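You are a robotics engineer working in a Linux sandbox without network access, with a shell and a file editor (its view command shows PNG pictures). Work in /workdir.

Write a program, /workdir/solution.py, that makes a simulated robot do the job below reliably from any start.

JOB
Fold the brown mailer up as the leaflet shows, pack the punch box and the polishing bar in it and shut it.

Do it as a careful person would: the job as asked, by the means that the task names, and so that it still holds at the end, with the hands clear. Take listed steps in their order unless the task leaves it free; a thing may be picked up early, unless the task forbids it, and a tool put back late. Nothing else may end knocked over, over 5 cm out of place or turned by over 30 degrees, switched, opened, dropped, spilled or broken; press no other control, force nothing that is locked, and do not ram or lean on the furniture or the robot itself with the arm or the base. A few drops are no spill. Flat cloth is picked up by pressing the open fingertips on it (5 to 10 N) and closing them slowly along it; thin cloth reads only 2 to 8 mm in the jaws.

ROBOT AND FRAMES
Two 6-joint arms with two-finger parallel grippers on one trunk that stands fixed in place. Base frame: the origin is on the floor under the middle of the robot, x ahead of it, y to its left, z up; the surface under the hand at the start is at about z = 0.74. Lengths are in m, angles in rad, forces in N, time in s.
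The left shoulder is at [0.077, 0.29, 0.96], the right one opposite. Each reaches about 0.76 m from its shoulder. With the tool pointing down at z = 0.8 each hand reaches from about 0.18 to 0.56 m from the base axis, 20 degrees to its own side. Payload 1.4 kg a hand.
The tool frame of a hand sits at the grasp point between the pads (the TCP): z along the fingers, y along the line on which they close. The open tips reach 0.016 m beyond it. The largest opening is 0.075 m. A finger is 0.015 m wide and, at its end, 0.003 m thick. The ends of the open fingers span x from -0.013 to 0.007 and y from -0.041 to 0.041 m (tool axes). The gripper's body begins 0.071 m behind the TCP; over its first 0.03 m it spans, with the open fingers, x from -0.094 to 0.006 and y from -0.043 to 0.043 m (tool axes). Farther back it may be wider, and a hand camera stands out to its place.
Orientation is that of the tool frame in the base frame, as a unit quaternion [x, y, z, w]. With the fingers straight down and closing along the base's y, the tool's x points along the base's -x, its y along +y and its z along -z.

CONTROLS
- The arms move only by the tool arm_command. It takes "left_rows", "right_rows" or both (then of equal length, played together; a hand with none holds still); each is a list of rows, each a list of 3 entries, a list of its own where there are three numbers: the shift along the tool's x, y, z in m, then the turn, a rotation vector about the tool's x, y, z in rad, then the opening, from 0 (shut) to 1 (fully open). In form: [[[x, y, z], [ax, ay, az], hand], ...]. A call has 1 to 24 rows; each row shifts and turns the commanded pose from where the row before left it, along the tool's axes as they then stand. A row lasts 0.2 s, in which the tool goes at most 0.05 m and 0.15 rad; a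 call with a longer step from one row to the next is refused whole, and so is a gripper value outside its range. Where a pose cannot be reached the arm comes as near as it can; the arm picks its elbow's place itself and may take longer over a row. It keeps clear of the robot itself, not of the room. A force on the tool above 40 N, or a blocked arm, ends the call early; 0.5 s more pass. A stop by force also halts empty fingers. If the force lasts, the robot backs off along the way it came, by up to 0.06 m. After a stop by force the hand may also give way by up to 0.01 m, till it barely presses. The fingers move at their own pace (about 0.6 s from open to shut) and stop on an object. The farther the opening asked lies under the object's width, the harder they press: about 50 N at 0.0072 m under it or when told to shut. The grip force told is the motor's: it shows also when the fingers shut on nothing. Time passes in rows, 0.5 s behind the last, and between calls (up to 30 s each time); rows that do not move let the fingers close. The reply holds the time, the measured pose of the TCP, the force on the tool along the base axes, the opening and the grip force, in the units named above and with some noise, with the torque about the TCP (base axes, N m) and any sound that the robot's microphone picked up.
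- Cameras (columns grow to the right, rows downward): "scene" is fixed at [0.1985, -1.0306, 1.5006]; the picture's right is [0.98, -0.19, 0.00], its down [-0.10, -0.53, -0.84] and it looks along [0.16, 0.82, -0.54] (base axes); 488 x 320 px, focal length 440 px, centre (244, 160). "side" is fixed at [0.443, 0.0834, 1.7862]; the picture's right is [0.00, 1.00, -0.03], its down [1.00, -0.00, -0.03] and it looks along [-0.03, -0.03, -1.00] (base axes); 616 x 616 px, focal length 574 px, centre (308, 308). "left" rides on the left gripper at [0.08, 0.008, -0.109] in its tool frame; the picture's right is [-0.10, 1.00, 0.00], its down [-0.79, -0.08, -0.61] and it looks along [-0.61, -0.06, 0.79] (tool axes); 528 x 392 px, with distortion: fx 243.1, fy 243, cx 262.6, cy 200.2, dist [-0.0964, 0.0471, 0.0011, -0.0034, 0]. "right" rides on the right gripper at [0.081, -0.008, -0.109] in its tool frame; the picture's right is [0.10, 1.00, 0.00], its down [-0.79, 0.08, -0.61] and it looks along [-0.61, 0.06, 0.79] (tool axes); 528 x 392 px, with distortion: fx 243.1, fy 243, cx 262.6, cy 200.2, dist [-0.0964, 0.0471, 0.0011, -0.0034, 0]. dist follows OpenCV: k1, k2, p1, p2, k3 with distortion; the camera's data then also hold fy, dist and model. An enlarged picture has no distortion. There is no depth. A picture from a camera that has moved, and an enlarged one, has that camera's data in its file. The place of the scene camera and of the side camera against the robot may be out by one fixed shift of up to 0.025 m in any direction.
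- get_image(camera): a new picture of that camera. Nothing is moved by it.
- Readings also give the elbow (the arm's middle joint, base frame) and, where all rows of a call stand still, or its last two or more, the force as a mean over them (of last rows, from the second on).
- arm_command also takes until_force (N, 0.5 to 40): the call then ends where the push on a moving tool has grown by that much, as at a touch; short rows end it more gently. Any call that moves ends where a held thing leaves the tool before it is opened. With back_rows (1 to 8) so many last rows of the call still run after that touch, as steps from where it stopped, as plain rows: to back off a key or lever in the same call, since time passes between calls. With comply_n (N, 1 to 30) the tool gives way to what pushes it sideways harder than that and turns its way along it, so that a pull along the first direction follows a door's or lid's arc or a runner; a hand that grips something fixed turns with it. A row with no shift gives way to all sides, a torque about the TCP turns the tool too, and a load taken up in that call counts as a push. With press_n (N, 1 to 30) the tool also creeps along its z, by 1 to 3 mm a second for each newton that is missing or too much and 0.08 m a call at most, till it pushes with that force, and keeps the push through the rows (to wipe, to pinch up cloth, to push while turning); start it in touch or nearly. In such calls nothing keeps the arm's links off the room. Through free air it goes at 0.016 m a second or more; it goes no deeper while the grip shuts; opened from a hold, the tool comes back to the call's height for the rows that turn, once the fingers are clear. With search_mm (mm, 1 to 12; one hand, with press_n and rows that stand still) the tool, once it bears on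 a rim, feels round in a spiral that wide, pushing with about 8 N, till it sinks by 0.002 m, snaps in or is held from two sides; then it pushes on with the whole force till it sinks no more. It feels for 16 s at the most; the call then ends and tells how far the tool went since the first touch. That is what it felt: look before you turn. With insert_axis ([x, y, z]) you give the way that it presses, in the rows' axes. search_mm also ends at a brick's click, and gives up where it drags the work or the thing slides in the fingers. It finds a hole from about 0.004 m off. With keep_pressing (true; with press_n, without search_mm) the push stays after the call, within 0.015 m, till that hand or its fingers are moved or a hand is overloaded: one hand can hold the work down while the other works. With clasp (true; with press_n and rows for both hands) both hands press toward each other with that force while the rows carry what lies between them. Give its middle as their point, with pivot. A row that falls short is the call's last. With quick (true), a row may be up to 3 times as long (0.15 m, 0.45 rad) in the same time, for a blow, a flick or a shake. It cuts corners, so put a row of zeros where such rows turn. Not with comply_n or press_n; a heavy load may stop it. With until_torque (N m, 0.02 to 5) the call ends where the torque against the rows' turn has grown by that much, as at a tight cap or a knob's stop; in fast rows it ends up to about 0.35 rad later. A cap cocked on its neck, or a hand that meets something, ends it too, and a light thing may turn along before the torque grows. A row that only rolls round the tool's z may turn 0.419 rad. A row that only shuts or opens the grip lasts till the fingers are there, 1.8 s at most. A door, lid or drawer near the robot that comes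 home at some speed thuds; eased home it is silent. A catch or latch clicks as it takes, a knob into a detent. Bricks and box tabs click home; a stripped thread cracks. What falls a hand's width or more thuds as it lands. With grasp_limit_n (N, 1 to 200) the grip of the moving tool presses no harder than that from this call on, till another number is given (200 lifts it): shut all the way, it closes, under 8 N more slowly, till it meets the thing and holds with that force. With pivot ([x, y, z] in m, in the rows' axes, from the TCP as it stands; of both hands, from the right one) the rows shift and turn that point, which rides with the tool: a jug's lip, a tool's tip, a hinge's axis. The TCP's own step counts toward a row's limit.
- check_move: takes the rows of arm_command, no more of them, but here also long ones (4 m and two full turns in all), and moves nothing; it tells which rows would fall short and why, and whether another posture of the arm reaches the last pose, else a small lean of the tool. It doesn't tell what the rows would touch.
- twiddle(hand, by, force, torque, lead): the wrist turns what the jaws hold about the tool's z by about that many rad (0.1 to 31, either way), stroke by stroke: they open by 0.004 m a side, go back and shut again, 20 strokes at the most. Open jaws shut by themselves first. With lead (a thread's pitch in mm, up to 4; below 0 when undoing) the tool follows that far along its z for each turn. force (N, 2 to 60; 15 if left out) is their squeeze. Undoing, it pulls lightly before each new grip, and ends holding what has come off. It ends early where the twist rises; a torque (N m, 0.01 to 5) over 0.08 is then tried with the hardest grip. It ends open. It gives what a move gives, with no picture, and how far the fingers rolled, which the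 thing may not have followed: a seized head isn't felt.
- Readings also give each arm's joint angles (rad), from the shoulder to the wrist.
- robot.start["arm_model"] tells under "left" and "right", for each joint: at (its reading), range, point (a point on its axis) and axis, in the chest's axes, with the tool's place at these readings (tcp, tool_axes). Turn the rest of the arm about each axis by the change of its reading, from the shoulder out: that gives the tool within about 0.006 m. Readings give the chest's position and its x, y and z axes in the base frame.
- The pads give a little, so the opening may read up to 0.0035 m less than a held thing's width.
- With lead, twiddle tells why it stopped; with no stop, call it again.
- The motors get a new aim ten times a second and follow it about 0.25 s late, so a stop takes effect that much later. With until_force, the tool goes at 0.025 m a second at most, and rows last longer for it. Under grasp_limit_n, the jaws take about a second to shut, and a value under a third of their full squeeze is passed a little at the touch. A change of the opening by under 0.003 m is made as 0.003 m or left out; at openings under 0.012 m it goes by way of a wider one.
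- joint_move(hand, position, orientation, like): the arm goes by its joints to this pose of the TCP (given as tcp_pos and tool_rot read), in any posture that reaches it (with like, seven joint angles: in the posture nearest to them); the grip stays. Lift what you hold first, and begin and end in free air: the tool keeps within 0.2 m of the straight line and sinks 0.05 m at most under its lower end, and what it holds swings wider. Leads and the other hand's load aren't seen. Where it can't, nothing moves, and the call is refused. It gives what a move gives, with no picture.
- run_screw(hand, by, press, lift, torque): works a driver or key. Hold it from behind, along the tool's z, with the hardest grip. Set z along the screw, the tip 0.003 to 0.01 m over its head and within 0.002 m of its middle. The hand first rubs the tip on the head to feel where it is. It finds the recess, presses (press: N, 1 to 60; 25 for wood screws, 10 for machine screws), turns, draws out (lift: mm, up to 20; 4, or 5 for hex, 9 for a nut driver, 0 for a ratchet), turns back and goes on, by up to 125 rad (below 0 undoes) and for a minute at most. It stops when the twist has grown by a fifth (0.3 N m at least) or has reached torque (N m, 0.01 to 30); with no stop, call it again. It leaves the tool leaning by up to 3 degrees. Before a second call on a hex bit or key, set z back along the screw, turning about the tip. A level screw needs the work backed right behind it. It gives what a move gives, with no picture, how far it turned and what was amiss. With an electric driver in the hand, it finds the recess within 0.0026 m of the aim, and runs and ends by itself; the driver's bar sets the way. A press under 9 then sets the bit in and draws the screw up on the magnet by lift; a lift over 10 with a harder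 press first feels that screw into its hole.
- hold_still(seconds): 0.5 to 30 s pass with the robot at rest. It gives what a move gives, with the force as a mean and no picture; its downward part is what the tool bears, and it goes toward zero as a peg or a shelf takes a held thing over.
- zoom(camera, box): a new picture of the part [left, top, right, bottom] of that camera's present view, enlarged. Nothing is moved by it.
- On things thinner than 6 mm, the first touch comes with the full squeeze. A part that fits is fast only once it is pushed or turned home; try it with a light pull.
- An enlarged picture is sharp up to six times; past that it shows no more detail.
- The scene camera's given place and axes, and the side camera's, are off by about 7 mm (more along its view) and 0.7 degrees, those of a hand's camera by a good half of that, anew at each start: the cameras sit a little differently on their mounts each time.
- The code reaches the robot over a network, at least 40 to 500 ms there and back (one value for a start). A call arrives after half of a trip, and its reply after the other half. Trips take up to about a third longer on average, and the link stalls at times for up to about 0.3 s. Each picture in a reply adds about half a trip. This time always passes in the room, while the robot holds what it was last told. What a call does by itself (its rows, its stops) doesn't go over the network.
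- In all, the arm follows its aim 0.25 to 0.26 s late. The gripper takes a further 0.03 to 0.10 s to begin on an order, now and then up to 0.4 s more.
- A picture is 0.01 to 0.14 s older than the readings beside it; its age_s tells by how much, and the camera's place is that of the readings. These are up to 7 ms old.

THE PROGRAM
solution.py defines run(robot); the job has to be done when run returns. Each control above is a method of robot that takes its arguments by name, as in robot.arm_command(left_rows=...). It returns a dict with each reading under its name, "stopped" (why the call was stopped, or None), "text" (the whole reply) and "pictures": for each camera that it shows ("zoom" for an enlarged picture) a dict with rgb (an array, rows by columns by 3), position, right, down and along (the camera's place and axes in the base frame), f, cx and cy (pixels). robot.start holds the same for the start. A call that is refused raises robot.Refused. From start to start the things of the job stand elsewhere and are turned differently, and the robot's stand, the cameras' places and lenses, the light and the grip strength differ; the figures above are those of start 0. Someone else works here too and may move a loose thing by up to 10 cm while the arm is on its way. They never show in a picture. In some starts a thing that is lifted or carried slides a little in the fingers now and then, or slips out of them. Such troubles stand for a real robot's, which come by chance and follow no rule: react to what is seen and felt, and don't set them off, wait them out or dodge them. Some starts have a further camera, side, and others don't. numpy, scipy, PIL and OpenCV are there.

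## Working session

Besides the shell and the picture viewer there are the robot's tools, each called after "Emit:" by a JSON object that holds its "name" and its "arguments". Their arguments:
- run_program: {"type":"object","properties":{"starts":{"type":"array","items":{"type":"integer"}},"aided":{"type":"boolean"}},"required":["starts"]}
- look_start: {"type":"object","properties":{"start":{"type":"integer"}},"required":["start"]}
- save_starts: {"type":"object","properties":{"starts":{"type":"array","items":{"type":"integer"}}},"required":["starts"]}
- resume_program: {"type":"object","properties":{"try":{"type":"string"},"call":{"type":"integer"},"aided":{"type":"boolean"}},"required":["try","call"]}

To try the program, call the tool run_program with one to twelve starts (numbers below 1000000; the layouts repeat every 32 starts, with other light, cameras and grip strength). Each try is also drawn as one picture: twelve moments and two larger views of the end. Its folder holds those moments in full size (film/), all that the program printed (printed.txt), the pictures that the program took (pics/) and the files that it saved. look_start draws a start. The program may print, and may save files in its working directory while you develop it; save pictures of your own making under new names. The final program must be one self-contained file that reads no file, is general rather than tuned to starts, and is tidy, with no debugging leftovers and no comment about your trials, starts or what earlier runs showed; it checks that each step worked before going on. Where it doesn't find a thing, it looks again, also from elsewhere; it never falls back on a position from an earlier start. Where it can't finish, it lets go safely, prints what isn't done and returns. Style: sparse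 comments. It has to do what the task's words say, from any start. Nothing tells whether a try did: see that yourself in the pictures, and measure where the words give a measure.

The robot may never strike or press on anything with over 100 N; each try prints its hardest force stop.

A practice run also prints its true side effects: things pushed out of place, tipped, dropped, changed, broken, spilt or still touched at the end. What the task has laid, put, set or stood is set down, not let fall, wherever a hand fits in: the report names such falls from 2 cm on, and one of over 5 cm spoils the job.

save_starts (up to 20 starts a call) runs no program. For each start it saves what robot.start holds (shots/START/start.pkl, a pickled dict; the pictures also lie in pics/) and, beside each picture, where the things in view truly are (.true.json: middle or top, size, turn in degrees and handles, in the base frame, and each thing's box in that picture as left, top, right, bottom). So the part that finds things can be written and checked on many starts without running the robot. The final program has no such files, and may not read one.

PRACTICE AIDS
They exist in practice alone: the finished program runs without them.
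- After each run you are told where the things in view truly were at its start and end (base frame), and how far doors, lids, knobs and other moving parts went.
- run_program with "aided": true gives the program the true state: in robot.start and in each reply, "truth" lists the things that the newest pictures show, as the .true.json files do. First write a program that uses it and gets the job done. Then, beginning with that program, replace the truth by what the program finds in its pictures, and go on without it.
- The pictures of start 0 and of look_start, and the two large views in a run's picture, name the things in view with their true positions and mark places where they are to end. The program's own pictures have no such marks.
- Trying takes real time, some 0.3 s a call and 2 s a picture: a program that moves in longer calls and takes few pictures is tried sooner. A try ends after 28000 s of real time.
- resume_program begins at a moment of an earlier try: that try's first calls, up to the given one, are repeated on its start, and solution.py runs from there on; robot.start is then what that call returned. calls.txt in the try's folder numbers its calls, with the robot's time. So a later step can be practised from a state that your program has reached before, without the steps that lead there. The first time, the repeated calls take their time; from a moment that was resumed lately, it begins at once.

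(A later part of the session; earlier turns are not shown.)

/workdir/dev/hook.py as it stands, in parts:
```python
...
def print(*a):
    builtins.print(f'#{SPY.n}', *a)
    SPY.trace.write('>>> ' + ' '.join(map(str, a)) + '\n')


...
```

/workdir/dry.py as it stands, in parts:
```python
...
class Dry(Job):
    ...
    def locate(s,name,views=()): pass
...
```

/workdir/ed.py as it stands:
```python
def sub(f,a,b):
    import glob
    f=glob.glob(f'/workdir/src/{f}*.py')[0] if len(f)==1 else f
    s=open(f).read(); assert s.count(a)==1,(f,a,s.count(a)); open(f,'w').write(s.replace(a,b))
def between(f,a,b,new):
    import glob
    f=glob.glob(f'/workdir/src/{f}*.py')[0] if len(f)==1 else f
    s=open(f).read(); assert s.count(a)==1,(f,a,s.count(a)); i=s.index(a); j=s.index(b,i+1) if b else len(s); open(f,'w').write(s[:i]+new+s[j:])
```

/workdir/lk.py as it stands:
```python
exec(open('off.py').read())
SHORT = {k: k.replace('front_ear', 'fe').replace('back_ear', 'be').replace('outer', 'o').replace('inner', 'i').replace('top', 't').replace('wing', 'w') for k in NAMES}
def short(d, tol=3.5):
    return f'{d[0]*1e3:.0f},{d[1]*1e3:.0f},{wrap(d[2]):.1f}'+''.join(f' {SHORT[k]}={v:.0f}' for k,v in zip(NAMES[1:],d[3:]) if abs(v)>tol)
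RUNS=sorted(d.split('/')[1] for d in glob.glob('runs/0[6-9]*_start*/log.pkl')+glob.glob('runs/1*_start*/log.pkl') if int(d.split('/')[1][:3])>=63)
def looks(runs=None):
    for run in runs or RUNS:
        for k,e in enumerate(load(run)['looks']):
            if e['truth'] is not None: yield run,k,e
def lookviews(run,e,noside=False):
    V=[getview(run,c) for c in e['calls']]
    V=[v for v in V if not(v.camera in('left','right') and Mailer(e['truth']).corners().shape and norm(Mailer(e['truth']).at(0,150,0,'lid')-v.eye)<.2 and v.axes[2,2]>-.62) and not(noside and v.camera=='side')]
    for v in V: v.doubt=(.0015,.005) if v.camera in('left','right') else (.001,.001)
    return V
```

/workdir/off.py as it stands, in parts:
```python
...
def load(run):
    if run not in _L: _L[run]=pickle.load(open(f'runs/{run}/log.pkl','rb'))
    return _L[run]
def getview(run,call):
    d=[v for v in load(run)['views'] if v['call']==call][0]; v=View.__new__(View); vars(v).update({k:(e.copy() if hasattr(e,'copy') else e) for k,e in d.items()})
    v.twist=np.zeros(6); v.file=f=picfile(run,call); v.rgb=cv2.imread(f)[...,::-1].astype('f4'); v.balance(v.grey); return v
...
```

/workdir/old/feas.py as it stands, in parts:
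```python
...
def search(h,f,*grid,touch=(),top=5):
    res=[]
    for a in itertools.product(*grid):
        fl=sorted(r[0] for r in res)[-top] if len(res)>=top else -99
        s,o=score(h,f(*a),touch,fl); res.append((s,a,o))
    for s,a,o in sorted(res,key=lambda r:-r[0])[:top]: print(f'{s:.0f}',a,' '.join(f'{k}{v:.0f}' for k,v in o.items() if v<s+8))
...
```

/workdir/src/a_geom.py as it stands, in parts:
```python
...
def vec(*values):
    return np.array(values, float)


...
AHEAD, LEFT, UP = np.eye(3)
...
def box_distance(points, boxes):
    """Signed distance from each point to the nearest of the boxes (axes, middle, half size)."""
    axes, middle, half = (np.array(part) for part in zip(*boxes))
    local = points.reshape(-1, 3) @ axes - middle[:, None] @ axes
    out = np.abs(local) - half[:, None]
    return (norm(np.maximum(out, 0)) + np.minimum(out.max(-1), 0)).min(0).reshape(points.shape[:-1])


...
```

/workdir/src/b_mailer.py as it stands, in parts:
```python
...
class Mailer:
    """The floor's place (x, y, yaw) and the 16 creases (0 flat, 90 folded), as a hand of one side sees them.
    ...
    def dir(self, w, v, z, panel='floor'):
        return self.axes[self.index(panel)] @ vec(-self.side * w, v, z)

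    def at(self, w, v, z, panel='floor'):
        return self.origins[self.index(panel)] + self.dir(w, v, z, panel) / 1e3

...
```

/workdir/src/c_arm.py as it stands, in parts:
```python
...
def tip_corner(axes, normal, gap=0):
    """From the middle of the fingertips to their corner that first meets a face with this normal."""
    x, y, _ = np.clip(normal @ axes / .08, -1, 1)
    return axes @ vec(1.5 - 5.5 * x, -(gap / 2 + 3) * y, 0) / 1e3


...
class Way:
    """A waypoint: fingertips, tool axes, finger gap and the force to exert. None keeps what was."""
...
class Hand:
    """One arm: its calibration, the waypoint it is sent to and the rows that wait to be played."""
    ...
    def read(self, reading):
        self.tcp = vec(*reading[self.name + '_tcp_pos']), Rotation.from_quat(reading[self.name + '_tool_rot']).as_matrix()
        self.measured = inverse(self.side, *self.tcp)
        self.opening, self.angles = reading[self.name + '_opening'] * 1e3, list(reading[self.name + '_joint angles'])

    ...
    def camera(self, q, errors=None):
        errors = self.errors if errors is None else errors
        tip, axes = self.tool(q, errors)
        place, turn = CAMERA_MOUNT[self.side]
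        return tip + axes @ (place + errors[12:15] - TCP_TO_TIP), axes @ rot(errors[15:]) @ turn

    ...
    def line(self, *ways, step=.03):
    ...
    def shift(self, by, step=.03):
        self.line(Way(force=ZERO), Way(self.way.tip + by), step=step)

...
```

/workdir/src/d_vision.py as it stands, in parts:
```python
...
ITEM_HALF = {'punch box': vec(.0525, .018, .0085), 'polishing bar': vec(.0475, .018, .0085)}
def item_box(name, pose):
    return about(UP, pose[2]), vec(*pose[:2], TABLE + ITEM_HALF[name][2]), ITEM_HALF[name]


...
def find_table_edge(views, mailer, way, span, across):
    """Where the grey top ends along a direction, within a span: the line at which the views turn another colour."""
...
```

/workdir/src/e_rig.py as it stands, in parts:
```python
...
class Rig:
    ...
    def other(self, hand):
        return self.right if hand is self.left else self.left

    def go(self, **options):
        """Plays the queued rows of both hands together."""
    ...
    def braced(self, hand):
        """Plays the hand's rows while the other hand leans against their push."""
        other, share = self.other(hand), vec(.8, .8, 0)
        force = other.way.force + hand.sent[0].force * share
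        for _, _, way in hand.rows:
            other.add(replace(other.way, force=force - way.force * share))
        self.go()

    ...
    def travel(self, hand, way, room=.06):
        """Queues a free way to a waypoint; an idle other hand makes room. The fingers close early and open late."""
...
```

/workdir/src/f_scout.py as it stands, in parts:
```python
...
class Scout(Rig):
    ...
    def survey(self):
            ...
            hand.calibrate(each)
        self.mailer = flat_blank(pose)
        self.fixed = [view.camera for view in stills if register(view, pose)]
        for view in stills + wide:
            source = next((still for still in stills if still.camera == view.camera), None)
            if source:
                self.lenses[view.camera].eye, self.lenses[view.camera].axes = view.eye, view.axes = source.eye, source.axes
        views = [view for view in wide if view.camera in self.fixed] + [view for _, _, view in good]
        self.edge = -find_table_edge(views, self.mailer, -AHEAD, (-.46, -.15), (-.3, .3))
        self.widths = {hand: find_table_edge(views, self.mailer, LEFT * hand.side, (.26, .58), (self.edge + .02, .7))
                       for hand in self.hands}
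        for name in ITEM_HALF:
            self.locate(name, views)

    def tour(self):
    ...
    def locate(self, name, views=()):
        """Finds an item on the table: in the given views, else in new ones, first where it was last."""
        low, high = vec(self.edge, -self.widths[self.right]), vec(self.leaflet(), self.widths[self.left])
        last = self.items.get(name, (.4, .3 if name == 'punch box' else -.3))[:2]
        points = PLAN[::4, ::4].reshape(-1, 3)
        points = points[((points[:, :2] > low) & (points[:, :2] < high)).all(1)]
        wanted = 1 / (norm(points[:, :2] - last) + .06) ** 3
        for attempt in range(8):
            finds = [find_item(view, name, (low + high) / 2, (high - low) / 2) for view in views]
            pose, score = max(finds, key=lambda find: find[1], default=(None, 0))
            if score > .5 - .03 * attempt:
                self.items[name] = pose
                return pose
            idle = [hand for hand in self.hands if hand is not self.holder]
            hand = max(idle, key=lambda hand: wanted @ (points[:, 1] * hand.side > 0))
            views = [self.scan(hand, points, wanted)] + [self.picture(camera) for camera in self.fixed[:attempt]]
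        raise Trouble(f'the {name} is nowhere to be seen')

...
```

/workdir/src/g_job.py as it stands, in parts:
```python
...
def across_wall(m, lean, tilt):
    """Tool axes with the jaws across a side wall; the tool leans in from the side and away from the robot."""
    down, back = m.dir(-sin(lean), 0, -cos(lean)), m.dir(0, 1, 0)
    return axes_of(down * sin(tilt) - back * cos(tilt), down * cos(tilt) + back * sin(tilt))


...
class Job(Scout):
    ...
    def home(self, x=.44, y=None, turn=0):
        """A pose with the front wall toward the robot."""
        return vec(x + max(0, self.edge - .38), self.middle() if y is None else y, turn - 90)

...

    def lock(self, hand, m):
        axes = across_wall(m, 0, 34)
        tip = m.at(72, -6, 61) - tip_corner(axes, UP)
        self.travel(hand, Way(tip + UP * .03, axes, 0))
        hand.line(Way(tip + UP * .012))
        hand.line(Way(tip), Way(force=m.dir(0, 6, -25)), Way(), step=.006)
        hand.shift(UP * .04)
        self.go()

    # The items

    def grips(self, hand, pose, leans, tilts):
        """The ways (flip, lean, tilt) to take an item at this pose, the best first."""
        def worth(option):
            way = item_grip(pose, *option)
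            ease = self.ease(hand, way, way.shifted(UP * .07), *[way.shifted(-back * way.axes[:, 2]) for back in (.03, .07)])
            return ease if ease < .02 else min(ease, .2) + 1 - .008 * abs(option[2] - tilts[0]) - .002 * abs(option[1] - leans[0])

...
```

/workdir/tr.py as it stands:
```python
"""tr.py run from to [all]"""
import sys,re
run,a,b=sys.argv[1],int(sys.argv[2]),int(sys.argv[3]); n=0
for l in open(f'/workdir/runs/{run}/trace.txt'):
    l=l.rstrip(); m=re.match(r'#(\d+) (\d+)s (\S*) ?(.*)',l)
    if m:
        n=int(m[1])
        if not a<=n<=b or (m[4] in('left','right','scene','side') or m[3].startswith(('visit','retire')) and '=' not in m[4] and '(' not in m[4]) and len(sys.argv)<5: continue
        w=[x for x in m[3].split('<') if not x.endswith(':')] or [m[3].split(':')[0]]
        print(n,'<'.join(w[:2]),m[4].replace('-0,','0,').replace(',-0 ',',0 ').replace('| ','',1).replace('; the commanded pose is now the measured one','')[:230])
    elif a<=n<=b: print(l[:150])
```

```bash
cd /workdir; for r in 074_start11 074_start18 074_start22; do echo $r; grep -h "seat\|lock:" runs/$r/trace.txt | grep '^#' | sed 's/<fold_side[a-z_:0-9<]*//; s/ |l [^|]*|r/ |r/' | grep -v " left$\| right$\| side$\| scene$" | cut -c1-200 | head -24; done
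```

```text
074_start11
#179 392s seat:478<seat:1062 | 436,-8,-86.1 iR=73 |r 69,5,30 e1,3,5 F1,-0,3 o25 tab46.48,5.87 o88.9 t83.1 b91.3
#180 394s seat:482<seat:1062 | 436,-8,-86.0 oR=90 tR=70 iR=110 |r 76,6,28 e1,4,6 F2,-3,3 o8.6/37N tab71.62,1.45 o90.1 t70.0 b91.3
#181 396s seat:489<seat:1062 | 436,-8,-86.0 iR=96 |r 73,5,25 e-3,3,5 F-0,-1,2 o20 tab57.11,3.59 o89.0 t70.0 b91.4
#182 402s seat:491<seat:1062 | 436,-9,-85.9 iR=109 |r 76,5,24 e1,3,4 F1,-2,2 o9.5/1N tab70.99,1.45 o89.9 t70.2 b91.3
#183 406s seat:493<seat:1062 | 436,-9,-85.9 tR=74 iR=106 |r 77,-4,6 e2,-6,-8 F-2,3,-5 o9.5/1N tab71.48,1.04 o89.9 t73.8 b91.3
#184 408s seat:489<seat:1062 | 436,-9,-86.0 |r 75,1,22 e0,-1,2 F1,-1,1 o19 tab70.35,1.15 o89.8 t73.0 b91.3
#185 409s seat:491<seat:1062 | 436,-9,-86.0 |r 77,1,22 e1,-1,2 F0,-1,2 o9.5/2N tab71.39,1.09 o89.9 t73.3 b91.3
#186 413s seat:493<seat:1062 | 436,-9,-86.0 |r 76,-4,6 e1,-6,-8 F-0,1,-6 o9.5/2N tab71.46,0.97 o89.8 t74.5 b91.3
#187 414s seat:489<seat:1062 | 436,-9,-86.0 |r 75,1,22 e-0,-1,2 F1,-0,3 o20 tab70.33,1.06 o89.8 t73.8 b91.3
#188 416s seat:491<seat:1062 | 436,-9,-86.0 |r 76,1,22 e1,-1,2 F1,-0,1 o9.4/3N tab71.47,1.01 o89.8 t74.1 b91.3
#189 420s seat:493<seat:1062 | 436,-9,-86.0 tR=77 iR=104 |r 76,-3,6 e1,-5,-8 F0,1,-3 o9.4/3N tab71.50,0.71 o89.8 t76.7 b91.3
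#190 422s seat:498<seat:1062 | 436,-9,-86.0 |r 56,-41,87 e1,-2,0 F-3,4,-2 o70 tab70.36,0.82 o89.7 t76.0 b91.3
#194 432s lock:507 | 435,-9,-85.9 tR=81 iR=99 |r 74,-1,107 e1,-1,2 F-4,5,-4 o0 tab70.35,0.29 o89.6 t80.6 b91.3 heard=click
#229 491s seat:478<seat:1062 | 433,-8,-94.1 feL=93 iL=61 |r 59,42,98 e2,2,-5 F0,6,11 o2 tab49.90,2.02 o89.9 t98.5 b91.3
#230 493s seat:482<seat:1062 | 433,-8,-94.2 tL=79 iL=88 |r 59,42,97 e2,2,-5 F0,6,11 o2 tab57.46,1.83 o90.4 t79.3 b91.3
#231 494s seat:486<seat:1062 | 433,-8,-94.2 feL=89 tL=89 iL=74 |r 59,42,98 e2,2,-5 F0,4,11 o2 tab52.84,2.60 o88.9 t88.6 b91.3
#232 497s seat:482<seat:1062 | 433,-8,-94.1 tL=69 iL=111 |r 59,42,98 e2,2,-5 F1,4,11 o2 tab71.65,1.54 o90.0 t69.3 b91.3
#233 498s seat:489<seat:1062 | 433,-8,-94.2 tL=73 iL=96 |r 59,42,98 e2,2,-5 F-1,4,11 o2 tab59.75,2.57 o89.0 t73.1 b91.3
#234 500s seat:491<seat:1062 | 433,-8,-94.2 iL=108 |r 59,41,98 e2,2,-5 F-0,5,11 o2 tab71.23,1.24 o89.9 t72.0 b91.3
#235 504s seat:493<seat:1062 | 433,-8,-94.1 tL=84 iL=97 |r 59,41,98 e2,1,-5 F-0,3,12 o2 tab71.46,-0.08 o89.6 t83.6 b91.3 heard=click
#236 506s seat:498<seat:1062 | 433,-8,-94.1 |r 59,41,98 e2,1,-5 F-0,5,11 o2 tab70.41,-0.04 o89.6 t83.3 b91.3
#237 512s lock:507 | 432,-8,-94.2 tL=95 iL=84 |r 59,41,98 e2,0,-5 F-0,3,11 o2 tab70.38,-1.43 o89.5 t95.0 b91.3
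074_start18
#226 456s seat:478<seat:1062 | 434,3,-86.1 iR=72 |r 69,4,28 e2,4,3 F-1,-0,3 o25 tab47.75,4.73 o89.4 t85.3 b87.1
#227 458s seat:482<seat:1062 | 434,3,-86.2 tR=72 iR=108 |r 76,5,27 e2,4,5 F-2,1,4 o8.5/41N tab71.63,1.19 o89.9 t72.5 b87.0
#228 460s seat:489<seat:1062 | 434,3,-86.2 |r 79,0,19 e4,-0,-1 F-0,-0,1 o20 tab70.38,1.24 o89.7 t72.4 b86.9
#229 462s seat:491<seat:1062 | 434,2,-86.1 |r 76,0,19 e2,-0,-1 F0,-0,1 o9.6/1N tab71.51,1.14 o89.8 t73.0 b86.9
#230 465s seat:493<seat:1062 | 434,2,-86.1 tR=78 iR=102 |r 75,-4,5 e1,-5,-9 F0,1,-4 o9.6/2N tab71.47,0.59 o89.7 t77.8 b86.6
#231 467s seat:489<seat:1062 | 434,2,-86.1 |r 75,1,21 e1,0,1 F-0,-1,2 o20 tab70.44,0.70 o89.6 t77.1 b86.3
#232 469s seat:491<seat:1062 | 434,2,-86.1 |r 76,1,21 e2,0,1 F-0,-1,-0 o9.6/2N tab71.59,0.65 o89.7 t77.3 b86.3
#233 472s seat:493<seat:1062 | 434,2,-85.5 lid=2 |r 75,-4,6 e1,-4,-8 F-3,3,-3 o9.6/2N tab71.56,0.52 o89.7 t78.4 b86.2
#234 474s seat:489<seat:1062 | 434,2,-85.5 back=86 |r 74,1,21 e0,1,1 F-1,-1,1 o20 tab70.32,0.64 o89.6 t77.6 b86.0
#235 475s seat:491<seat:1062 | 434,2,-85.5 |r 75,1,22 e1,1,2 F1,-1,0 o9.2/3N tab71.58,0.60 o89.7 t77.7 b86.0
#236 479s seat:493<seat:1062 | 434,2,-85.5 front=87 tR=81 iR=99 |r 75,-3,5 e1,-2,-9 F-0,-1,-1 o9.6/2N tab71.60,0.20 o89.6 t81.2 b86.3 heard=click
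#237 482s seat:498<seat:1062 | 434,2,-86.1 back=88 tilt2(u0,v-2) |r 57,-42,86 e2,-1,-0 F-2,4,-2 o70 tab70.36,0.32 o89.6 t80.3 b87.9
#238 487s lock:507 | 434,2,-86.0 lid=0 tR=95 iR=84 |r 73,2,106 e2,2,1 F0,-0,-1 o0 tab70.38,-1.43 o89.5 t95.0 b87.8
#288 550s seat:478<seat:1062 | 434,-1,-93.6 feL=92 iL=56 |r 59,46,96 e4,-6,-6 F-0,-2,14 o2 tab45.19,4.23 o89.6 t98.4 b90.6
#289 552s seat:482<seat:1062 | 434,-1,-93.6 tL=84 iL=81 |r 59,46,96 e4,-6,-7 F1,-2,13 o2 tab55.45,1.87 o90.1 t83.9 b90.6
#290 554s seat:486<seat:1062 | 434,-1,-93.6 feL=90 tL=92 iL=68 |r 59,46,96 e4,-6,-6 F-0,-1,13 o2 tab51.26,2.71 o88.9 t92.4 b90.6
#291 556s seat:482<seat:1062 | 434,-1,-93.4 tL=69 iL=112 |r 59,46,96 e4,-6,-6 F0,-1,13 o2 tab71.68,1.62 o90.0 t68.6 b90.5
#292 558s seat:489<seat:1062 | 434,-1,-93.4 tL=74 iL=97 |r 59,46,96 e4,-6,-6 F-0,-2,13 o2 tab61.78,2.04 o89.2 t73.7 b90.5
#293 560s seat:491<seat:1062 | 434,-0,-94.1 tL=72 iL=108 |r 60,46,96 e4,-6,-7 F0,-2,13 o2 tab71.34,1.26 o89.9 t71.9 b90.5
#294 563s seat:493<seat:1062 | 434,-0,-94.1 tL=85 iL=95 |r 60,46,96 e4,-6,-6 F-1,-2,12 o2 tab71.54,-0.25 o89.6 t85.0 b90.5 heard=click
#295 566s seat:498<seat:1062 | 434,-0,-93.6 |r 60,46,96 e4,-6,-7 F0,-0,14 o2 tab70.29,-0.15 o89.5 t84.4 b90.5
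#296 572s lock:507 | 434,-0,-94.1 tL=95 iL=84 |r 59,46,96 e4,-6,-7 F-0,-1,14 o2 tab70.38,-1.43 o89.6 t94.9 b90.5
074_start22
#213 471s seat:478<seat:1062 | 436,-12,-86.0 lid=-1 feR=91 iR=74 |r 68,3,27 e1,3,2 F-0,0,3 o25 tab48.37,4.80 o89.2 t83.5 b90.4
#214 473s seat:482<seat:1062 | 436,-12,-86.0 oR=90 tR=70 iR=110 |r 75,3,27 e1,4,5 F0,0,5 o8.7/37N tab71.60,1.40 o90.0 t70.5 b90.3
#215 475s seat:489<seat:1062 | 436,-12,-85.9 |r 77,-0,18 e2,0,-2 F-1,-0,2 o20 tab70.07,1.56 o89.8 t69.5 b90.3
#216 477s seat:491<seat:1062 | 436,-12,-86.0 |r 76,-0,17 e1,-0,-3 F-1,-0,1 o9.6/1N tab71.39,1.41 o90.0 t70.4 b90.2
#217 481s seat:493<seat:1062 | 436,-12,-85.9 tR=74 iR=106 |r 75,-6,5 e0,-5,-9 F4,-5,-1 o9.6/1N tab71.49,1.06 o89.8 t73.7 b90.0
#218 482s seat:489<seat:1062 | 436,-13,-85.8 |r 74,-1,17 e-0,-1,-3 F2,-1,0 o20 tab70.34,1.12 o89.8 t73.3 b89.9
#219 484s seat:491<seat:1062 | 436,-13,-85.8 |r 75,-1,17 e0,-1,-3 F1,0,0 o9.3/3N tab71.49,1.08 o89.9 t73.4 b89.9
#220 488s seat:493<seat:1062 | 436,-13,-85.8 tR=76 iR=104 |r 74,-4,5 e0,-4,-9 F-2,4,1 o9.3/3N tab71.52,0.82 o89.8 t75.8 b89.8
#221 489s seat:489<seat:1062 | 436,-13,-85.8 |r 74,-1,17 e-0,-1,-3 F1,-1,1 o20 tab70.39,0.92 o89.7 t75.1 b89.8
#222 491s seat:491<seat:1062 | 436,-13,-85.8 |r 75,-1,17 e1,-0,-3 F-0,0,0 o9.3/3N tab71.54,0.86 o89.8 t75.4 b89.7
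#223 495s seat:493<seat:1062 | 436,-13,-85.8 |r 75,-4,5 e1,-3,-9 F1,1,-4 o9.3/3N tab71.63,0.80 o89.8 t75.9 b89.7
#224 498s seat:498<seat:1062 | 436,-13,-85.8 |r 54,-42,84 e-0,-0,-3 F-3,7,-2 o70 tab70.29,0.92 o89.7 t75.1 b89.6
#228 505s lock:507 | 437,-13,-85.8 tR=81 iR=98 |r 72,-2,104 e-0,-1,-1 F1,0,-2 o0 tab70.34,0.19 o89.6 t81.4 b89.7 heard=click
#261 561s seat:478<seat:1062 | 436,-13,-93.4 feL=89 tL=96 iL=61 |r 58,41,95 e1,1,-7 F-1,3,12 o2 tab47.49,3.82 o88.9 t96.1 b91.3
#262 564s seat:482<seat:1062 | 436,-13,-93.9 tL=83 iL=82 |r 57,42,95 e1,1,-7 F-0,4,11 o2 tab55.56,1.85 o90.4 t82.9 b91.3
#263 565s seat:486<seat:1062 | 436,-13,-93.9 tL=91 iL=70 |r 57,42,95 e1,1,-7 F0,4,12 o2 tab51.35,2.80 o88.9 t91.3 b91.3
#264 568s seat:482<seat:1062 | 436,-13,-93.8 tL=70 iL=110 |r 58,42,95 e1,1,-7 F-1,3,11 o2 tab71.60,1.40 o90.0 t70.5 b91.3
#265 569s seat:489<seat:1062 | 436,-13,-93.8 tL=77 iL=102 |r 58,42,95 e1,1,-7 F-1,3,11 o2 tab70.32,0.65 o89.7 t77.4 b91.3
#266 571s seat:491<seat:1062 | 436,-13,-93.8 |r 58,41,95 e1,1,-7 F0,3,10 o2 tab71.57,0.56 o89.7 t78.1 b91.3
#267 575s seat:493<seat:1062 | 435,-13,-93.8 tL=85 iL=96 |r 57,42,95 e0,1,-7 F-1,3,11 o2 tab71.55,-0.23 o89.6 t84.8 b91.3 heard=click
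#268 578s seat:498<seat:1062 | 435,-13,-93.8 |r 57,42,95 e0,1,-7 F0,4,12 o2 tab70.39,-0.18 o89.5 t84.6 b91.3
#269 583s lock:507 | 435,-13,-93.9 tL=95 iL=84 |r 57,42,95 e1,0,-7 F-0,3,12 o2 tab70.38,-1.44 o89.6 t95.0 b91.3
```

```bash
cd /workdir && python3 tr.py 074_start11 308 351 | cut -c1-250; echo; python3 tr.py 074_start3 225 297 | sed 's/ |l [^|]*|r/ |r/' | cut -c1-190 | grep -v "seat:4[89]"
```

```text
308 fold_wing:674<fold_first_wing:689 424,-1,-84.1 wR=163 |l -57,42,95 e0,0,-7 F0,3,10 o2 |r 42,42,98 e3,-3,-1 F3,1,2 o14
309 fold_wing:675<fold_first_wing:689 424,-1,-84.1 |l -57,42,95 e0,0,-7 F-1,4,12 o2
310 fold_wing:678<fold_first_wing:689 424,-1,-84.1 wR=93 |l -57,42,95 e0,0,-7 F-1,3,12 o2 |r 139,45,118 e1,-1,2 F2,3,-1 o46
311 attempt:834< 424,-1,-84.1 |l -57,42,95 e0,0,-7 F-1,4,11 o2 |r 136,-5,213 e1,0,2 F2,1,-1 o74
look 424,-1,-84.1 share 0.85 ERR 0,-0,-0.1 (0.3s)
>>> 648s stage 10 fold the right wing: ok in 1
315 pinch:74<pinch_tuck:693 423,-1,-84.3 tuck=0 |l -57,42,95 e0,0,-7 F-1,3,12 o2 |r 19,43,182 e1,-1,0 F0,-3,0 o2
316 fold_tuck:701<attempt:834 423,-1,-84.2 tuck=72 |l -57,42,95 e0,0,-7 F0,3,12 o2 |r 20,12,160 e2,-2,1 F1,0,4 o2
317 fold_tuck:709<attempt:834 423,-1,-84.2 tuck=67 |l -58,42,95 e-1,0,-7 F0,0,11 o2 |r 21,3,151 e1,-2,3 F1,1,3 o32
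318 sweep:88<fold_tuck:710 423,-1,-84.2 tuck=92 |l -58,42,96 e-1,-1,-7 F-1,4,12 o2 |r 22,-1,134 e2,-3,-3 F0,0,5 o33
319 sweep:88<fold_tuck:710 423,-1,-84.2 tuck=115 |l -58,41,95 e-1,-2,-7 F0,-1,11 o2 |r 24,4,121 e3,-1,-2 F-1,-2,8 o33
320 sweep:88<fold_tuck:710 434,1,-82.8 lid=3 tuck=107 wL=0 pun(442,-4,752,-80,0) pol(439,0,769,94,0) |l -55,43,101 e0,10,-2 F-1,0,0 o2 |r 22,0,126 e1,2,12 F1,0,-1 o32 stopped=stopped in row 2 (left hand): the arm was blocked
>>> fold the tuck flap: stopped in row 2 (left hand): the arm was blocked; the commanded pose is now the measured one
321 recover:809<attempt:838 433,1,-82.7 lid=6 tuck=66 |l -97,36,163 e0,-7,-5 F0,-2,-3 o27 |r 23,0,152 e1,-1,-14 F-1,1,-1 o57
322 attempt:834< 433,1,-82.7 |l -127,-32,248 e2,-2,0 F0,1,-1 o75
323 attempt:834< 433,1,-82.7
324 attempt:834< 433,1,-82.7 tuck=60 |r 108,-100,234 e1,3,-6 F0,-6,-4 o75
325 attempt:834< 433,1,-82.7 |r 108,-100,235 e1,2,-6 F0,0,-1 o75
326 attempt:834< 433,1,-82.7
look 433,0,-82.5 lid=6 tuck=60 share 0.85 ERR 0,-1,0.3 (1.0s)
331 pinch:74<hold_lid:110 433,1,-83.0 |l -56,43,102 e0,0,-1 F-1,-3,1 o2
332 carry:115<hold_lid:112 433,1,-83.0 |r 283,-158,238 e-1,0,-1 F-1,-2,-3 o75
333 carry:119<hold_lid:112 434,1,-82.8 |l -55,42,102 e0,2,-1 F-1,1,1 o2
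334 upright:132<offer_lid:684 433,1,-83.0 lid=-1 |l -58,43,97 e-2,-1,-6 F-3,-1,13 o2
335 upright:141<offer_lid:684 433,1,-83.0 |l -58,42,97 e-2,3,-5 F0,5,12 o2
336 offer_lid:685<fold_tuck:697 433,1,-83.0 |l -58,42,97 e-2,3,-5 F1,4,13 o2 |r 126,-98,196 e0,-2,-3 F-1,1,0 o75
look 433,0,-82.8 share 0.87 ERR 0,-1,0.2 (0.1s)
340 pinch:74<pinch_tuck:693 433,1,-83.0 |l -58,42,97 e-2,3,-5 F0,5,12 o2 |r 19,16,165 e1,-1,0 F3,-2,2 o2
341 fold_tuck:701<attempt:834 433,1,-82.9 tuck=72 |l -58,42,97 e-2,3,-5 F0,4,11 o2 |r 20,14,160 e1,-1,0 F2,0,4 o2
342 fold_tuck:709<attempt:834 433,1,-82.9 tuck=81 |l -58,42,97 e-2,2,-5 F0,3,11 o2 |r 21,2,142 e1,-3,-7 F0,1,2 o32
343 sweep:88<fold_tuck:710 433,1,-82.9 tuck=115 |l -57,41,97 e-2,2,-6 F-1,-1,10 o2 |r 24,-2,120 e4,-5,-18 F0,0,7 o32
344 sweep:88<fold_tuck:710 433,1,-82.9 tuck=136 |l -57,41,97 e-2,1,-6 F1,4,11 o2 |r 24,10,111 e3,1,-4 F1,-4,3 o32
345 fold_tuck:711<attempt:834 433,1,-82.4 |l -57,41,97 e-2,1,-6 F1,4,11 o2 |r 24,10,111 e3,1,-4 F0,-2,3 o32
346 fold_tuck:713<attempt:834 433,1,-82.5 tuck=77 |l -57,42,97 e-2,2,-6 F0,4,12 o2 |r 21,8,155 e0,0,0 F-1,1,0 o32
347 fold_tuck:715<attempt:834 433,1,-82.5 |l -57,42,97 e-2,2,-6 F0,4,13 o2 |r 57,-26,164 e1,0,0 F-3,3,-6 o32
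348 attempt:834< 433,1,-82.3 |l -57,42,97 e-2,2,-6 F1,5,11 o2 |r 118,-121,229 e0,0,1 F0,4,0 o74
look 433,0,-82.5 tuck=77 share 0.84 ERR 1,-1,-0.3 (0.4s)
>>> 714s stage 11 fold the tuck flap: ok in 2

look 468,-52,-86.1 share 0.81 ERR 0,1,0.1 (0.1s)
227 roll:422<fold_side:390 465,-51,-86.7 back=71 lid=16 tilt14(u0,v14) |l -57,45,125 e0,-3,-3 F2,10,-2 o2
228 roll:425<fold_side:390 466,-49,-85.7 tilt13(u0,v13) |r 199,27,5 e4,3,-1 F6,10,-4 o0
229 roll:428<fold_side:390 475,-49,-85.5 lid=15 oR=11 tR=6 iR=6 |r 189,3,11 e-2,-11,-10 F6,13,-5 o0
230 upright:132<roll:430 468,-47,-86.3 back=86 lid=4 oR=8 |r 193,22,18 e0,-2,-3 F1,-1,-1 o0
look 469,-47,-86.1 lid=5 share 0.80 ERR 2,0,0.2 (0.1s)
234 square_back:152<roll:432 467,-47,-86.3 back=92 lid=-2 |r 193,22,18 e0,-2,-3 F2,-1,0 o0
look 469,-47,-86.0 back=92 lid=-1 share 0.77 ERR 1,-0,0.3 (0.1s)
238 roll:436<fold_side:390 465,-46,-87.5 oR=86 tR=4 iR=3 wR=-6 wL=3 |r 85,2,94 e3,-11,-10 F4,0,-4 o0
239 roll:439<fold_side:390 465,-46,-87.3 tR=16 iR=13 |r 94,12,77 e-8,-1,9 F0,0,3 o60
240 roll:443<fold_side:390 465,-46,-87.3 oR=90 tR=73 iR=24 wR=-1 |r 77,8,44 e-1,-3,0 F1,-1,5 o64
241 roll:446<fold_side:390 465,-46,-87.3 feR=89 tR=83 iR=67 |r 74,9,30 e8,-2,-4 F3,-8,5 o38
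242 seat:478<seat:1062 465,-46,-87.2 iR=77 |r 70,9,28 e2,3,3 F0,-1,3 o24 tab49.29,4.75 o89.0 t81.7 b91.3
look 465,-47,-86.4 lid=-4 oR=51 tR=57 iR=54 share 0.87 ERR 1,0,0.0 tR=13 iR=-13 (2.2s)
257 fold_side:399<attempt:834 464,-48,-86.4 |r 15,-173,217 e2,0,-1 F-4,3,-1 o75
look 465,-47,-86.2 iR=56 share 0.84 ERR 1,1,0.2 tR=11 iR=-10 (1.3s)
261 attempt:834< 464,-48,-86.3 |r 21,-129,185 e1,-1,-1 F-1,-1,1 o75
look 465,-47,-86.3 tR=52 iR=59 share 0.82 ERR 1,0,-0.1 tR=7 iR=-8 (3.9s)
look 465,-47,-86.3 share 0.82 ERR 1,1,-0.1 tR=7 iR=-7 (0.1s)
268 square_back:152<fold_side:394 463,-48,-86.3 |l -58,43,96 e-4,-9,-6 F-1,0,14 o2
look 465,-47,-86.2 share 0.82 ERR 1,1,0.0 tR=7 iR=-7 (0.1s)
272 square_back:152<fold_side:394 464,-48,-86.3 |l -58,45,96 e-4,-10,-6 F-1,-1,14 o2
look 465,-47,-86.2 share 0.81 ERR 1,1,0.1 tR=7 iR=-7 (0.1s)
276 roll_again:467<fold_side:395 464,-48,-86.3 feR=90 oR=90 |r 54,7,57 e1,-1,2 F1,3,0 o75
277 roll_again:470<fold_side:395 463,-47,-86.6 back=90 feR=88 oR=86 tR=55 iR=85 |r 62,2,28 e2,-6,-6 F1,-1,2 o40
278 seat:478<seat:1062 463,-48,-86.5 oR=90 tR=65 iR=97 |r 70,1,24 e3,-1,-1 F0,0,2 o23 tab53.46,4.98 o89.7 t65.1 b90.4
look 464,-48,-86.1 tR=87 share 0.87 ERR 1,1,0.1 tR=15 iR=-16 (1.1s)
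293 lock:507<fold_side:401 463,-48,-86.2 tR=80 iR=99 |r 73,1,106 e2,0,1 F0,0,-4 o0 tab70.36,0.32 o89.6 t80.3 b90.1 heard=click
294 attempt:834< 463,-49,-86.2 front=88 |r 68,-83,173 e1,-1,-1 F-1,1,0 o75
>>> look 464,-47,-85.9 tR=76 iR=72 share 0.84 ERR 2,1,0.3 tR=-5 iR=-27 wL=-4 (2.4s)
>>> 671s stage 6 lock the right side wall: ok in 2
```

```bash
cd /workdir && grep -n "def find_table_edge" -A26 src/d_*.py; python3 - <<'EOF'
import pickle,glob,re
E=pickle.load(open('/workdir/edges.pkl','rb'))
for f in sorted(glob.glob('/workdir/runs/07*/printed.txt')):
    n=int(re.search(r'start(\d+)',f)[1]); m=re.search(r'edge (\S+) widths (\S+) (\S+)',open(f).read())
    if m: print(f[14:26],[round((float(a)-b)*1e3) for a,b in zip(m.groups(),E[n%32])],end='; ')
EOF
```

```text
367:def find_table_edge(views, mailer, way, span, across):
368-    """Where the grey top ends along a direction, within a span: the line at which the views turn another colour."""
369-    steps = np.arange(*span, .002)
370-    points = steps[:, None, None] * way + np.arange(*across, .008)[:, None] * (1 - np.abs(way) - UP) + UP * TABLE
371-    bare = box_distance(points, mailer.boxes()) > .015
372-    total, count = np.zeros((2, len(steps) - 4))
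373-    for view in views:
374-        colour, shown = sample(view.rgb, view.project(points)), view.shows(points) & bare
375-        unlike = np.minimum(np.ptp(colour, axis=-1) / colour.sum(-1).clip(.1) * 12, 1) + (colour.max(-1) < .5)
376-        both = shown[:-4] & shown[4:]
377-        total += ((unlike[4:] - unlike[:-4]) * both).sum(1)
378-        count += both.sum(1)
379-    change = total / (count + 30)
380-    return steps[4 + np.argmax(change >= min(.35, change.max() * .9))]
381-
382-
070_start2/p [-14, 2, 6]; 070_start4/p [-2, 0, 10]; 070_start5/p [8, 2, 10]; 071_start19/ [-8, 12, -2]; 071_start4/p [-2, 0, 10]; 071_start5/p [8, 2, 8]; 072_start19/ [-8, 12, -2]; 072_start27/ [-6, 4, 6]; 072_start9/p [-4, 6, 2]; 073_start10/ [-8, 10, -2]; 073_start13/ [-6, 14, 0]; 073_start25/ [-8, -2, 8]; 073_start7/p [0, -8, 16]; 074_start11/ [-8, 6, 0]; 074_start14/ [2, 2, 8]; 074_start16/ [-16, 10, 0]; 074_start17/ [-8, 2, 10]; 074_start18/ [0, 2, 2]; 074_start21/ [-2, 10, 0]; 074_start22/ [-10, 4, 4]; 074_start3/p [8, -188, 0]; 
```

```bash
cd /workdir && grep -n "^def find_item" -A42 src/d_*.py; cat sv.py | head -40; cat off.py
```

```text
128:def find_item(view, name, middle, span):
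129-    """Pose of an item on the table, and how well it fits (1 at best)."""
130-    half, tint = ITEM_HALF[name], tint_of(view, name)
131-    lighter = np.clip((view.glare - 1) / 2, .02, .15)
132-    white = cv2.dilate(np.clip((view.rgb.min(2) - 1) / lighter - 1, -1, 1), np.ones((3, 3)))
133-    looks = np.dstack([tint, np.minimum(-tint, (white + .4) / 1.4)]).astype('f4')
134-
135-    def weights(points, counted):
136-        kinds = np.stack([coloured(name, points), ~coloured(name, points)], -1) * counted[..., None]
137-        return kinds / kinds.reshape(-1, 2).sum(0) / 2
138-
139-    cells = np.dstack([*np.mgrid[-15:16, -15:16] * CELL, np.full((31, 31), half[2])])
140-    top = PLAN + UP * 2 * half[2]
141-    plan = sample(looks, view.project(top)) * view.shows(top)[..., None]
142-    first, _ = best_match(plan, weights(cells, (np.abs(cells) <= half).all(-1)), 15, middle, span)
143-
144-    grid = np.stack(np.meshgrid(*[np.linspace(-1, 1, n) for n in (53, 19, 7)]), -1).reshape(-1, 3)
145-    normals = np.trunc(grid)
146-    on_face = np.abs(normals).sum(1) == 1
147-    points, normals = grid[on_face] * half, normals[on_face]
148-
149-    def misfit(x):
150-        axes, centre, _ = item_box(name, x * (.01, .01, 10))
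151-        world = centre + points @ axes.T
152-        facing = np.maximum((normals @ axes.T) @ unit(view.eye - centre), 0)
153-        seen = sample(looks, view.project(world[None]))[0] * view.shows(world)[:, None]
154-        return -(seen * weights(points, facing * ((normals[:, 2] > 0) | coloured(name, points)))).sum()
155-
156-    starts = [(first + (0, 0, flip)) / (.01, .01, 10) for flip in (0, 180)]
157-    best = min((minimize(misfit, x, method='Nelder-Mead', options={'initial_simplex': x + np.eye(4, 3) - .25, 'xatol': .02,
158-                                                                    'fatol': .002}) for x in starts), key=lambda fit: fit.fun)
159-    return best.x * (.01, .01, 10), -best.fun
160-
161-
162-def shown_edges(view, mailer):
163-    """The edges in view: panel, place, directions across and along them, and whether more card lies beyond."""
164-    sharp = np.abs(np.r_[90, mailer.state[3:]])[EDGE_CREASE] > 35
165-    panel = EDGE_PANEL[sharp]
166-    axes = mailer.axes[panel]
167-    points = mailer.placed(panel, EDGE_POINT[sharp])
168-    out, normal = np.einsum('nij,nj->ni', axes, EDGE_OUT[sharp]), axes[:, :, 2]
169-    along, ray = np.cross(normal, out), unit(view.eye - points)
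170-    across = np.cross(along, ray) * np.sign((ray * normal).sum(1))[:, None]
exec(open('/workdir/lk.py').read())
start=pickle.load(open('shots/0/start.pkl','rb'))
for run in sys.argv[1:]:
    L=load(run); st=L['states'][1]; old=[dict((k[1],v[1]) for k,v in h[1])['errors'] for h in st['hands']]; pose0=st['frame'][1]
    hands=Hand('left',1,start),Hand('right',-1,start); shots=[]; stills=[]
    for d in L['views'][4:]:
        if d['call']>st['n']: break
        v=getview(run,d['call'])
        if v.camera in('left','right'):
            k=int(v.camera=='right'); v.tips=find_fingertips(hands[k],v); shots.append((hands[k],d['q'][k],v))
        else: stills.append(v)
    shots=shots[:18]; pose=pose0+(.004,-.004,1); good=[s for s in shots if register(s[2],pose)]; n0=len(good)
    for _ in range(2):
        errors,found,mis=solve_errors(hands,good,pose)
        for h,q,v in shots: v.eye,v.axes=h.camera(q,errors[hands.index(h)])
        pose,good=found,[s for s in shots if register(s[2],found)]
    D=[]
    for h,e,o in zip(hands,errors,old):
        h.errors=o; q=h.posture(vec(.42,.05*h.side,.76),h.aim(60,30)); a,b=Mailer([*pose]+[0]*16),Mailer([*pose0]+[0]*16)
        D.append(((h.tool(q,e)[0]-a.origins[0])@a.axes[0]-(h.tool(q,o)[0]-b.origins[0])@b.axes[0])*1e3)
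    print(run,n0,len(good),'misfit',np.percentile(mis,[50,80,100]),'share',np.percentile([s[2].agreed/s[2].counted for s in good],[0,50]),'tipdiff',*D,[(v.camera,register(v,pose),round(v.agreed/max(v.counted,1),2)) for v in stills])
import glob,pickle,time,sys
for f in sorted(glob.glob('src/[a-g]*.py')): exec(compile(open(f).read(),f,'exec'))
np.set_printoptions(precision=2,suppress=True,linewidth=220)
def truepose(T):
    T={t['name']:t for t in T}; m=T['brown mailer']; src=[(0,0)];dst=[m['centre'][:2]]
    ref={'back wall':(0,77.2),'front wall':(0,-76.8),'lid':(0,152.4),'tuck flap':(0,224)}
    for n,s in(('left',-1),('right',1)):
        for k,v in{'back ear':(95.5,75.5),'front ear':(95.5,-75.5),'inner wall':(172.9,0),'outer wall':(108,0),'wall top':(140.8,0),'lid wing':(88.3,152.3)}.items(): ref[n+' '+k]=(s*v[0],v[1])
    for k,v in ref.items():
        if 'brown mailer '+k in T: src.append(vec(*v)/1e3); dst.append(T['brown mailer '+k]['centre'][:2])
    src=np.array(src);dst=np.array(dst)
    return least_squares(lambda x:np.r_[((src@about(UP,x[2])[:2,:2].T+x[:2])-dst).ravel(),.0004*(x[2]-m['yaw'])],[*m['centre'][:2],m['yaw']]).x
def draw(view,M,k=1,base=128):
    im=cv2.resize(np.clip(view.rgb[...,::-1]*base,0,255).astype('u1'),None,fx=k,fy=k,interpolation=cv2.INTER_CUBIC)
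    E=shown_edges(view,M)
    if len(E[0]):
        off,c,noise=measure_edges(view,E,.003)
        for (u,v),ok,b in zip((view.project(E[1])+.5)*k,(c>.25)&(np.abs(off/noise)<1.5),E[4]): cv2.circle(im,(int(u),int(v)),1,((255,255,0) if b else (0,255,0)) if ok else((255,0,255) if b else (0,0,255)),-1)
    return im
def sheet(ims,cols,w=400,f='pics/a.png'):
    ims=[cv2.resize(i,(w,int(i.shape[0]*w/i.shape[1])),interpolation=cv2.INTER_AREA) for i in ims]; rows=[]
    for k in range(0,len(ims),cols):
        r=ims[k:k+cols]; h=max(i.shape[0] for i in r); r=np.hstack([np.pad(i,((0,h-i.shape[0]),(0,0),(0,0))) for i in r]); rows.append(np.pad(r,((0,0),(0,cols*w-r.shape[1]),(0,0))))
    cv2.imwrite(f,np.vstack(rows))
class Replay:
    def __init__(s,L): s.start=L['start']
    def get_image(s,camera): return dict(pictures=s.e['pics'])
    zoom=lambda s,camera,box:dict(pictures=s.e['pics'])
def replay(r,e):
    r.robot.e=e
    for h in r.hands: h.measured,h.opening=e['q'][h.name]
    c=e['a']['camera']; e['pics'][c]=e['pics'].get('zoom',e['pics'].get(c)); return r.picture(c)
_L={}
def load(run):
    if run not in _L: _L[run]=pickle.load(open(f'runs/{run}/log.pkl','rb'))
    return _L[run]
def getview(run,call):
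    d=[v for v in load(run)['views'] if v['call']==call][0]; v=View.__new__(View); vars(v).update({k:(e.copy() if hasattr(e,'copy') else e) for k,e in d.items()})
    v.twist=np.zeros(6); v.file=f=picfile(run,call); v.rgb=cv2.imread(f)[...,::-1].astype('f4'); v.balance(v.grey); return v
def picfile(run,call):
    V=[v['call'] for v in load(run)['views']]; return sorted(glob.glob(f'runs/{run}/pics/*.png'),key=lambda f:int(f.split('/')[-1].split('_')[0]))[-len(V):][V.index(call)]
def outline(im,view,box,col=(0,0,255),k=1):
    axes,mid,half=box; C=np.array(list(itertools.product((-1,1),repeat=3))); P=(view.project(mid+(C*half)@axes.T)+.5)*k
    for i in range(8):
        for j in range(i):
            if (C[i]!=C[j]).sum()==1: cv2.line(im,tuple(P[i].astype(int)),tuple(P[j].astype(int)),col,1)
    return im
```

```bash
cd /workdir && python3 - <<'EOF'
from ed import *
sub('d','def find_table_edge(views, mailer, way, span, across):','def find_table_edge(views, boxes, way, span, across):')
sub('d','bare = box_distance(points, mailer.boxes()) > .015','bare = box_distance(points, boxes) > .015')
sub('f','''        self.edge = -find_table_edge(views, self.mailer, -AHEAD, (-.46, -.15), (-.3, .3))
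        self.widths = {hand: find_table_edge(views, self.mailer, LEFT * hand.side, (.26, .58), (self.edge + .02, .7))
                       for hand in self.hands}
        for name in ITEM_HALF:
            self.locate(name, views)
''','''        self.measure_table(views)
        for name in ITEM_HALF:
            self.locate(name, views)
        self.measure_table(views)

    def measure_table(self, views):
        items = [item_box(name, pose) for name, pose in self.items.items()]
        boxes = self.mailer.boxes() + [(axes, middle, half + .015) for axes, middle, half in items]
        self.edge = -find_table_edge(views, boxes, -AHEAD, (-.46, -.15), (-.3, .3))
        self.widths = {hand: find_table_edge(views, boxes, LEFT * hand.side, (.26, .58), (self.edge + .02, .7))
                       for hand in self.hands}
''')
sub('f',"(low + high) / 2, (high - low) / 2) for view","(low + high) / 2, (high - low) / 2 + (0, .03)) for view")
sub('e',"other, share = self.other(hand), vec(.8, .8, 0)","other, share = self.other(hand), vec(.8, .8, .5)")
between('g','    def lock(self','    # The items','''    def lock(self, hand, m):
        """Presses on the wall's top till the tab clicks, and once more to drive it home."""
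        axes = across_wall(m, 0, 34)
        tip = m.at(72, -6, 61) - tip_corner(axes, UP)
        self.travel(hand, Way(tip + UP * .03, axes, 0))
        hand.line(Way(tip + UP * .012))
        for _ in range(3):
            caught = self.clicked
            hand.line(Way(tip), Way(force=m.dir(0, 6, -25)), Way(), step=.006)
            hand.shift(UP * .01)
            self.go()
            if caught:
                break
        hand.shift(UP * .03)
        self.go()

''')
EOF
cat > /tmp/te.py <<'EOF'
import os; os.chdir('/workdir')
exec(open('lk.py').read())
E=pickle.load(open('edges.pkl','rb'))
for run in sys.argv[1:]:
    L=load(run); st=L['states'][1]; job=dict((k[1],v) for k,v in st['job'][1]); M=Mailer(*job['mailer'][1]); items={k[1]:v[1] for k,v in job['items'][1]}
    start=pickle.load(open('shots/0/start.pkl','rb')); hands=Hand('left',1,start),Hand('right',-1,start)
    for h,d in zip(hands,st['hands']): h.errors=dict((k[1],v[1]) for k,v in d[1])['errors']
    lens={k[1]:v[1] for k,v in job['lenses'][1]}
    views=[]
    for i,d in enumerate(L['views']):
        if d['call']>st['n']: break
        v=getview(run,d['call'])
        if v.camera in('left','right'):
            if i<4: continue
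            k=int(v.camera=='right'); v.eye,v.axes=hands[k].camera(d['q'][k])
        elif i<4: v.eye,v.axes=lens[v.camera]['eye'],lens[v.camera]['axes']
        else: continue
        views.append(v)
    n=int(run.split('start')[1]); out=[]
    for it in ([],[item_box(k,p) for k,p in items.items()]):
        boxes=M.boxes()+[(a,m,h+.015) for a,m,h in it]
        e=-find_table_edge(views,boxes,-AHEAD,(-.46,-.15),(-.3,.3))
        out.append(np.round((vec(e,*[find_table_edge(views,boxes,LEFT*s,(.26,.58),(e+.02,.7)) for s in(1,-1)])-E[n%32])*1e3))
    print(run,*out)
EOF
python3 /tmp/te.py $(ls runs | grep "^07[34]")
```

```text
073_start10 [-8. 10. -2.] [-8. 10. -2.]
073_start13 [-6. 12. -2.] [-6. 12. -2.]
073_start25 [-8.  0.  8.] [-8.  0.  8.]
073_start7 [ 0. -8. 16.] [ 0. -8. 16.]
074_start11 [-6.  6.  0.] [-6.  6.  0.]
074_start14 [2. 2. 8.] [2. 2. 8.]
074_start16 [-16.  10.   0.] [-16.  10.   0.]
074_start17 [-8.  2. 10.] [-8.  2. 10.]
074_start18 [0. 2. 2.] [0. 2. 2.]
074_start21 [-2. 10. 46.] [-2. 10. 46.]
074_start22 [-10.   4.   4.] [-10.   4.   4.]
074_start3 [   8. -188.    0.] [ 8. 10.  0.]
```

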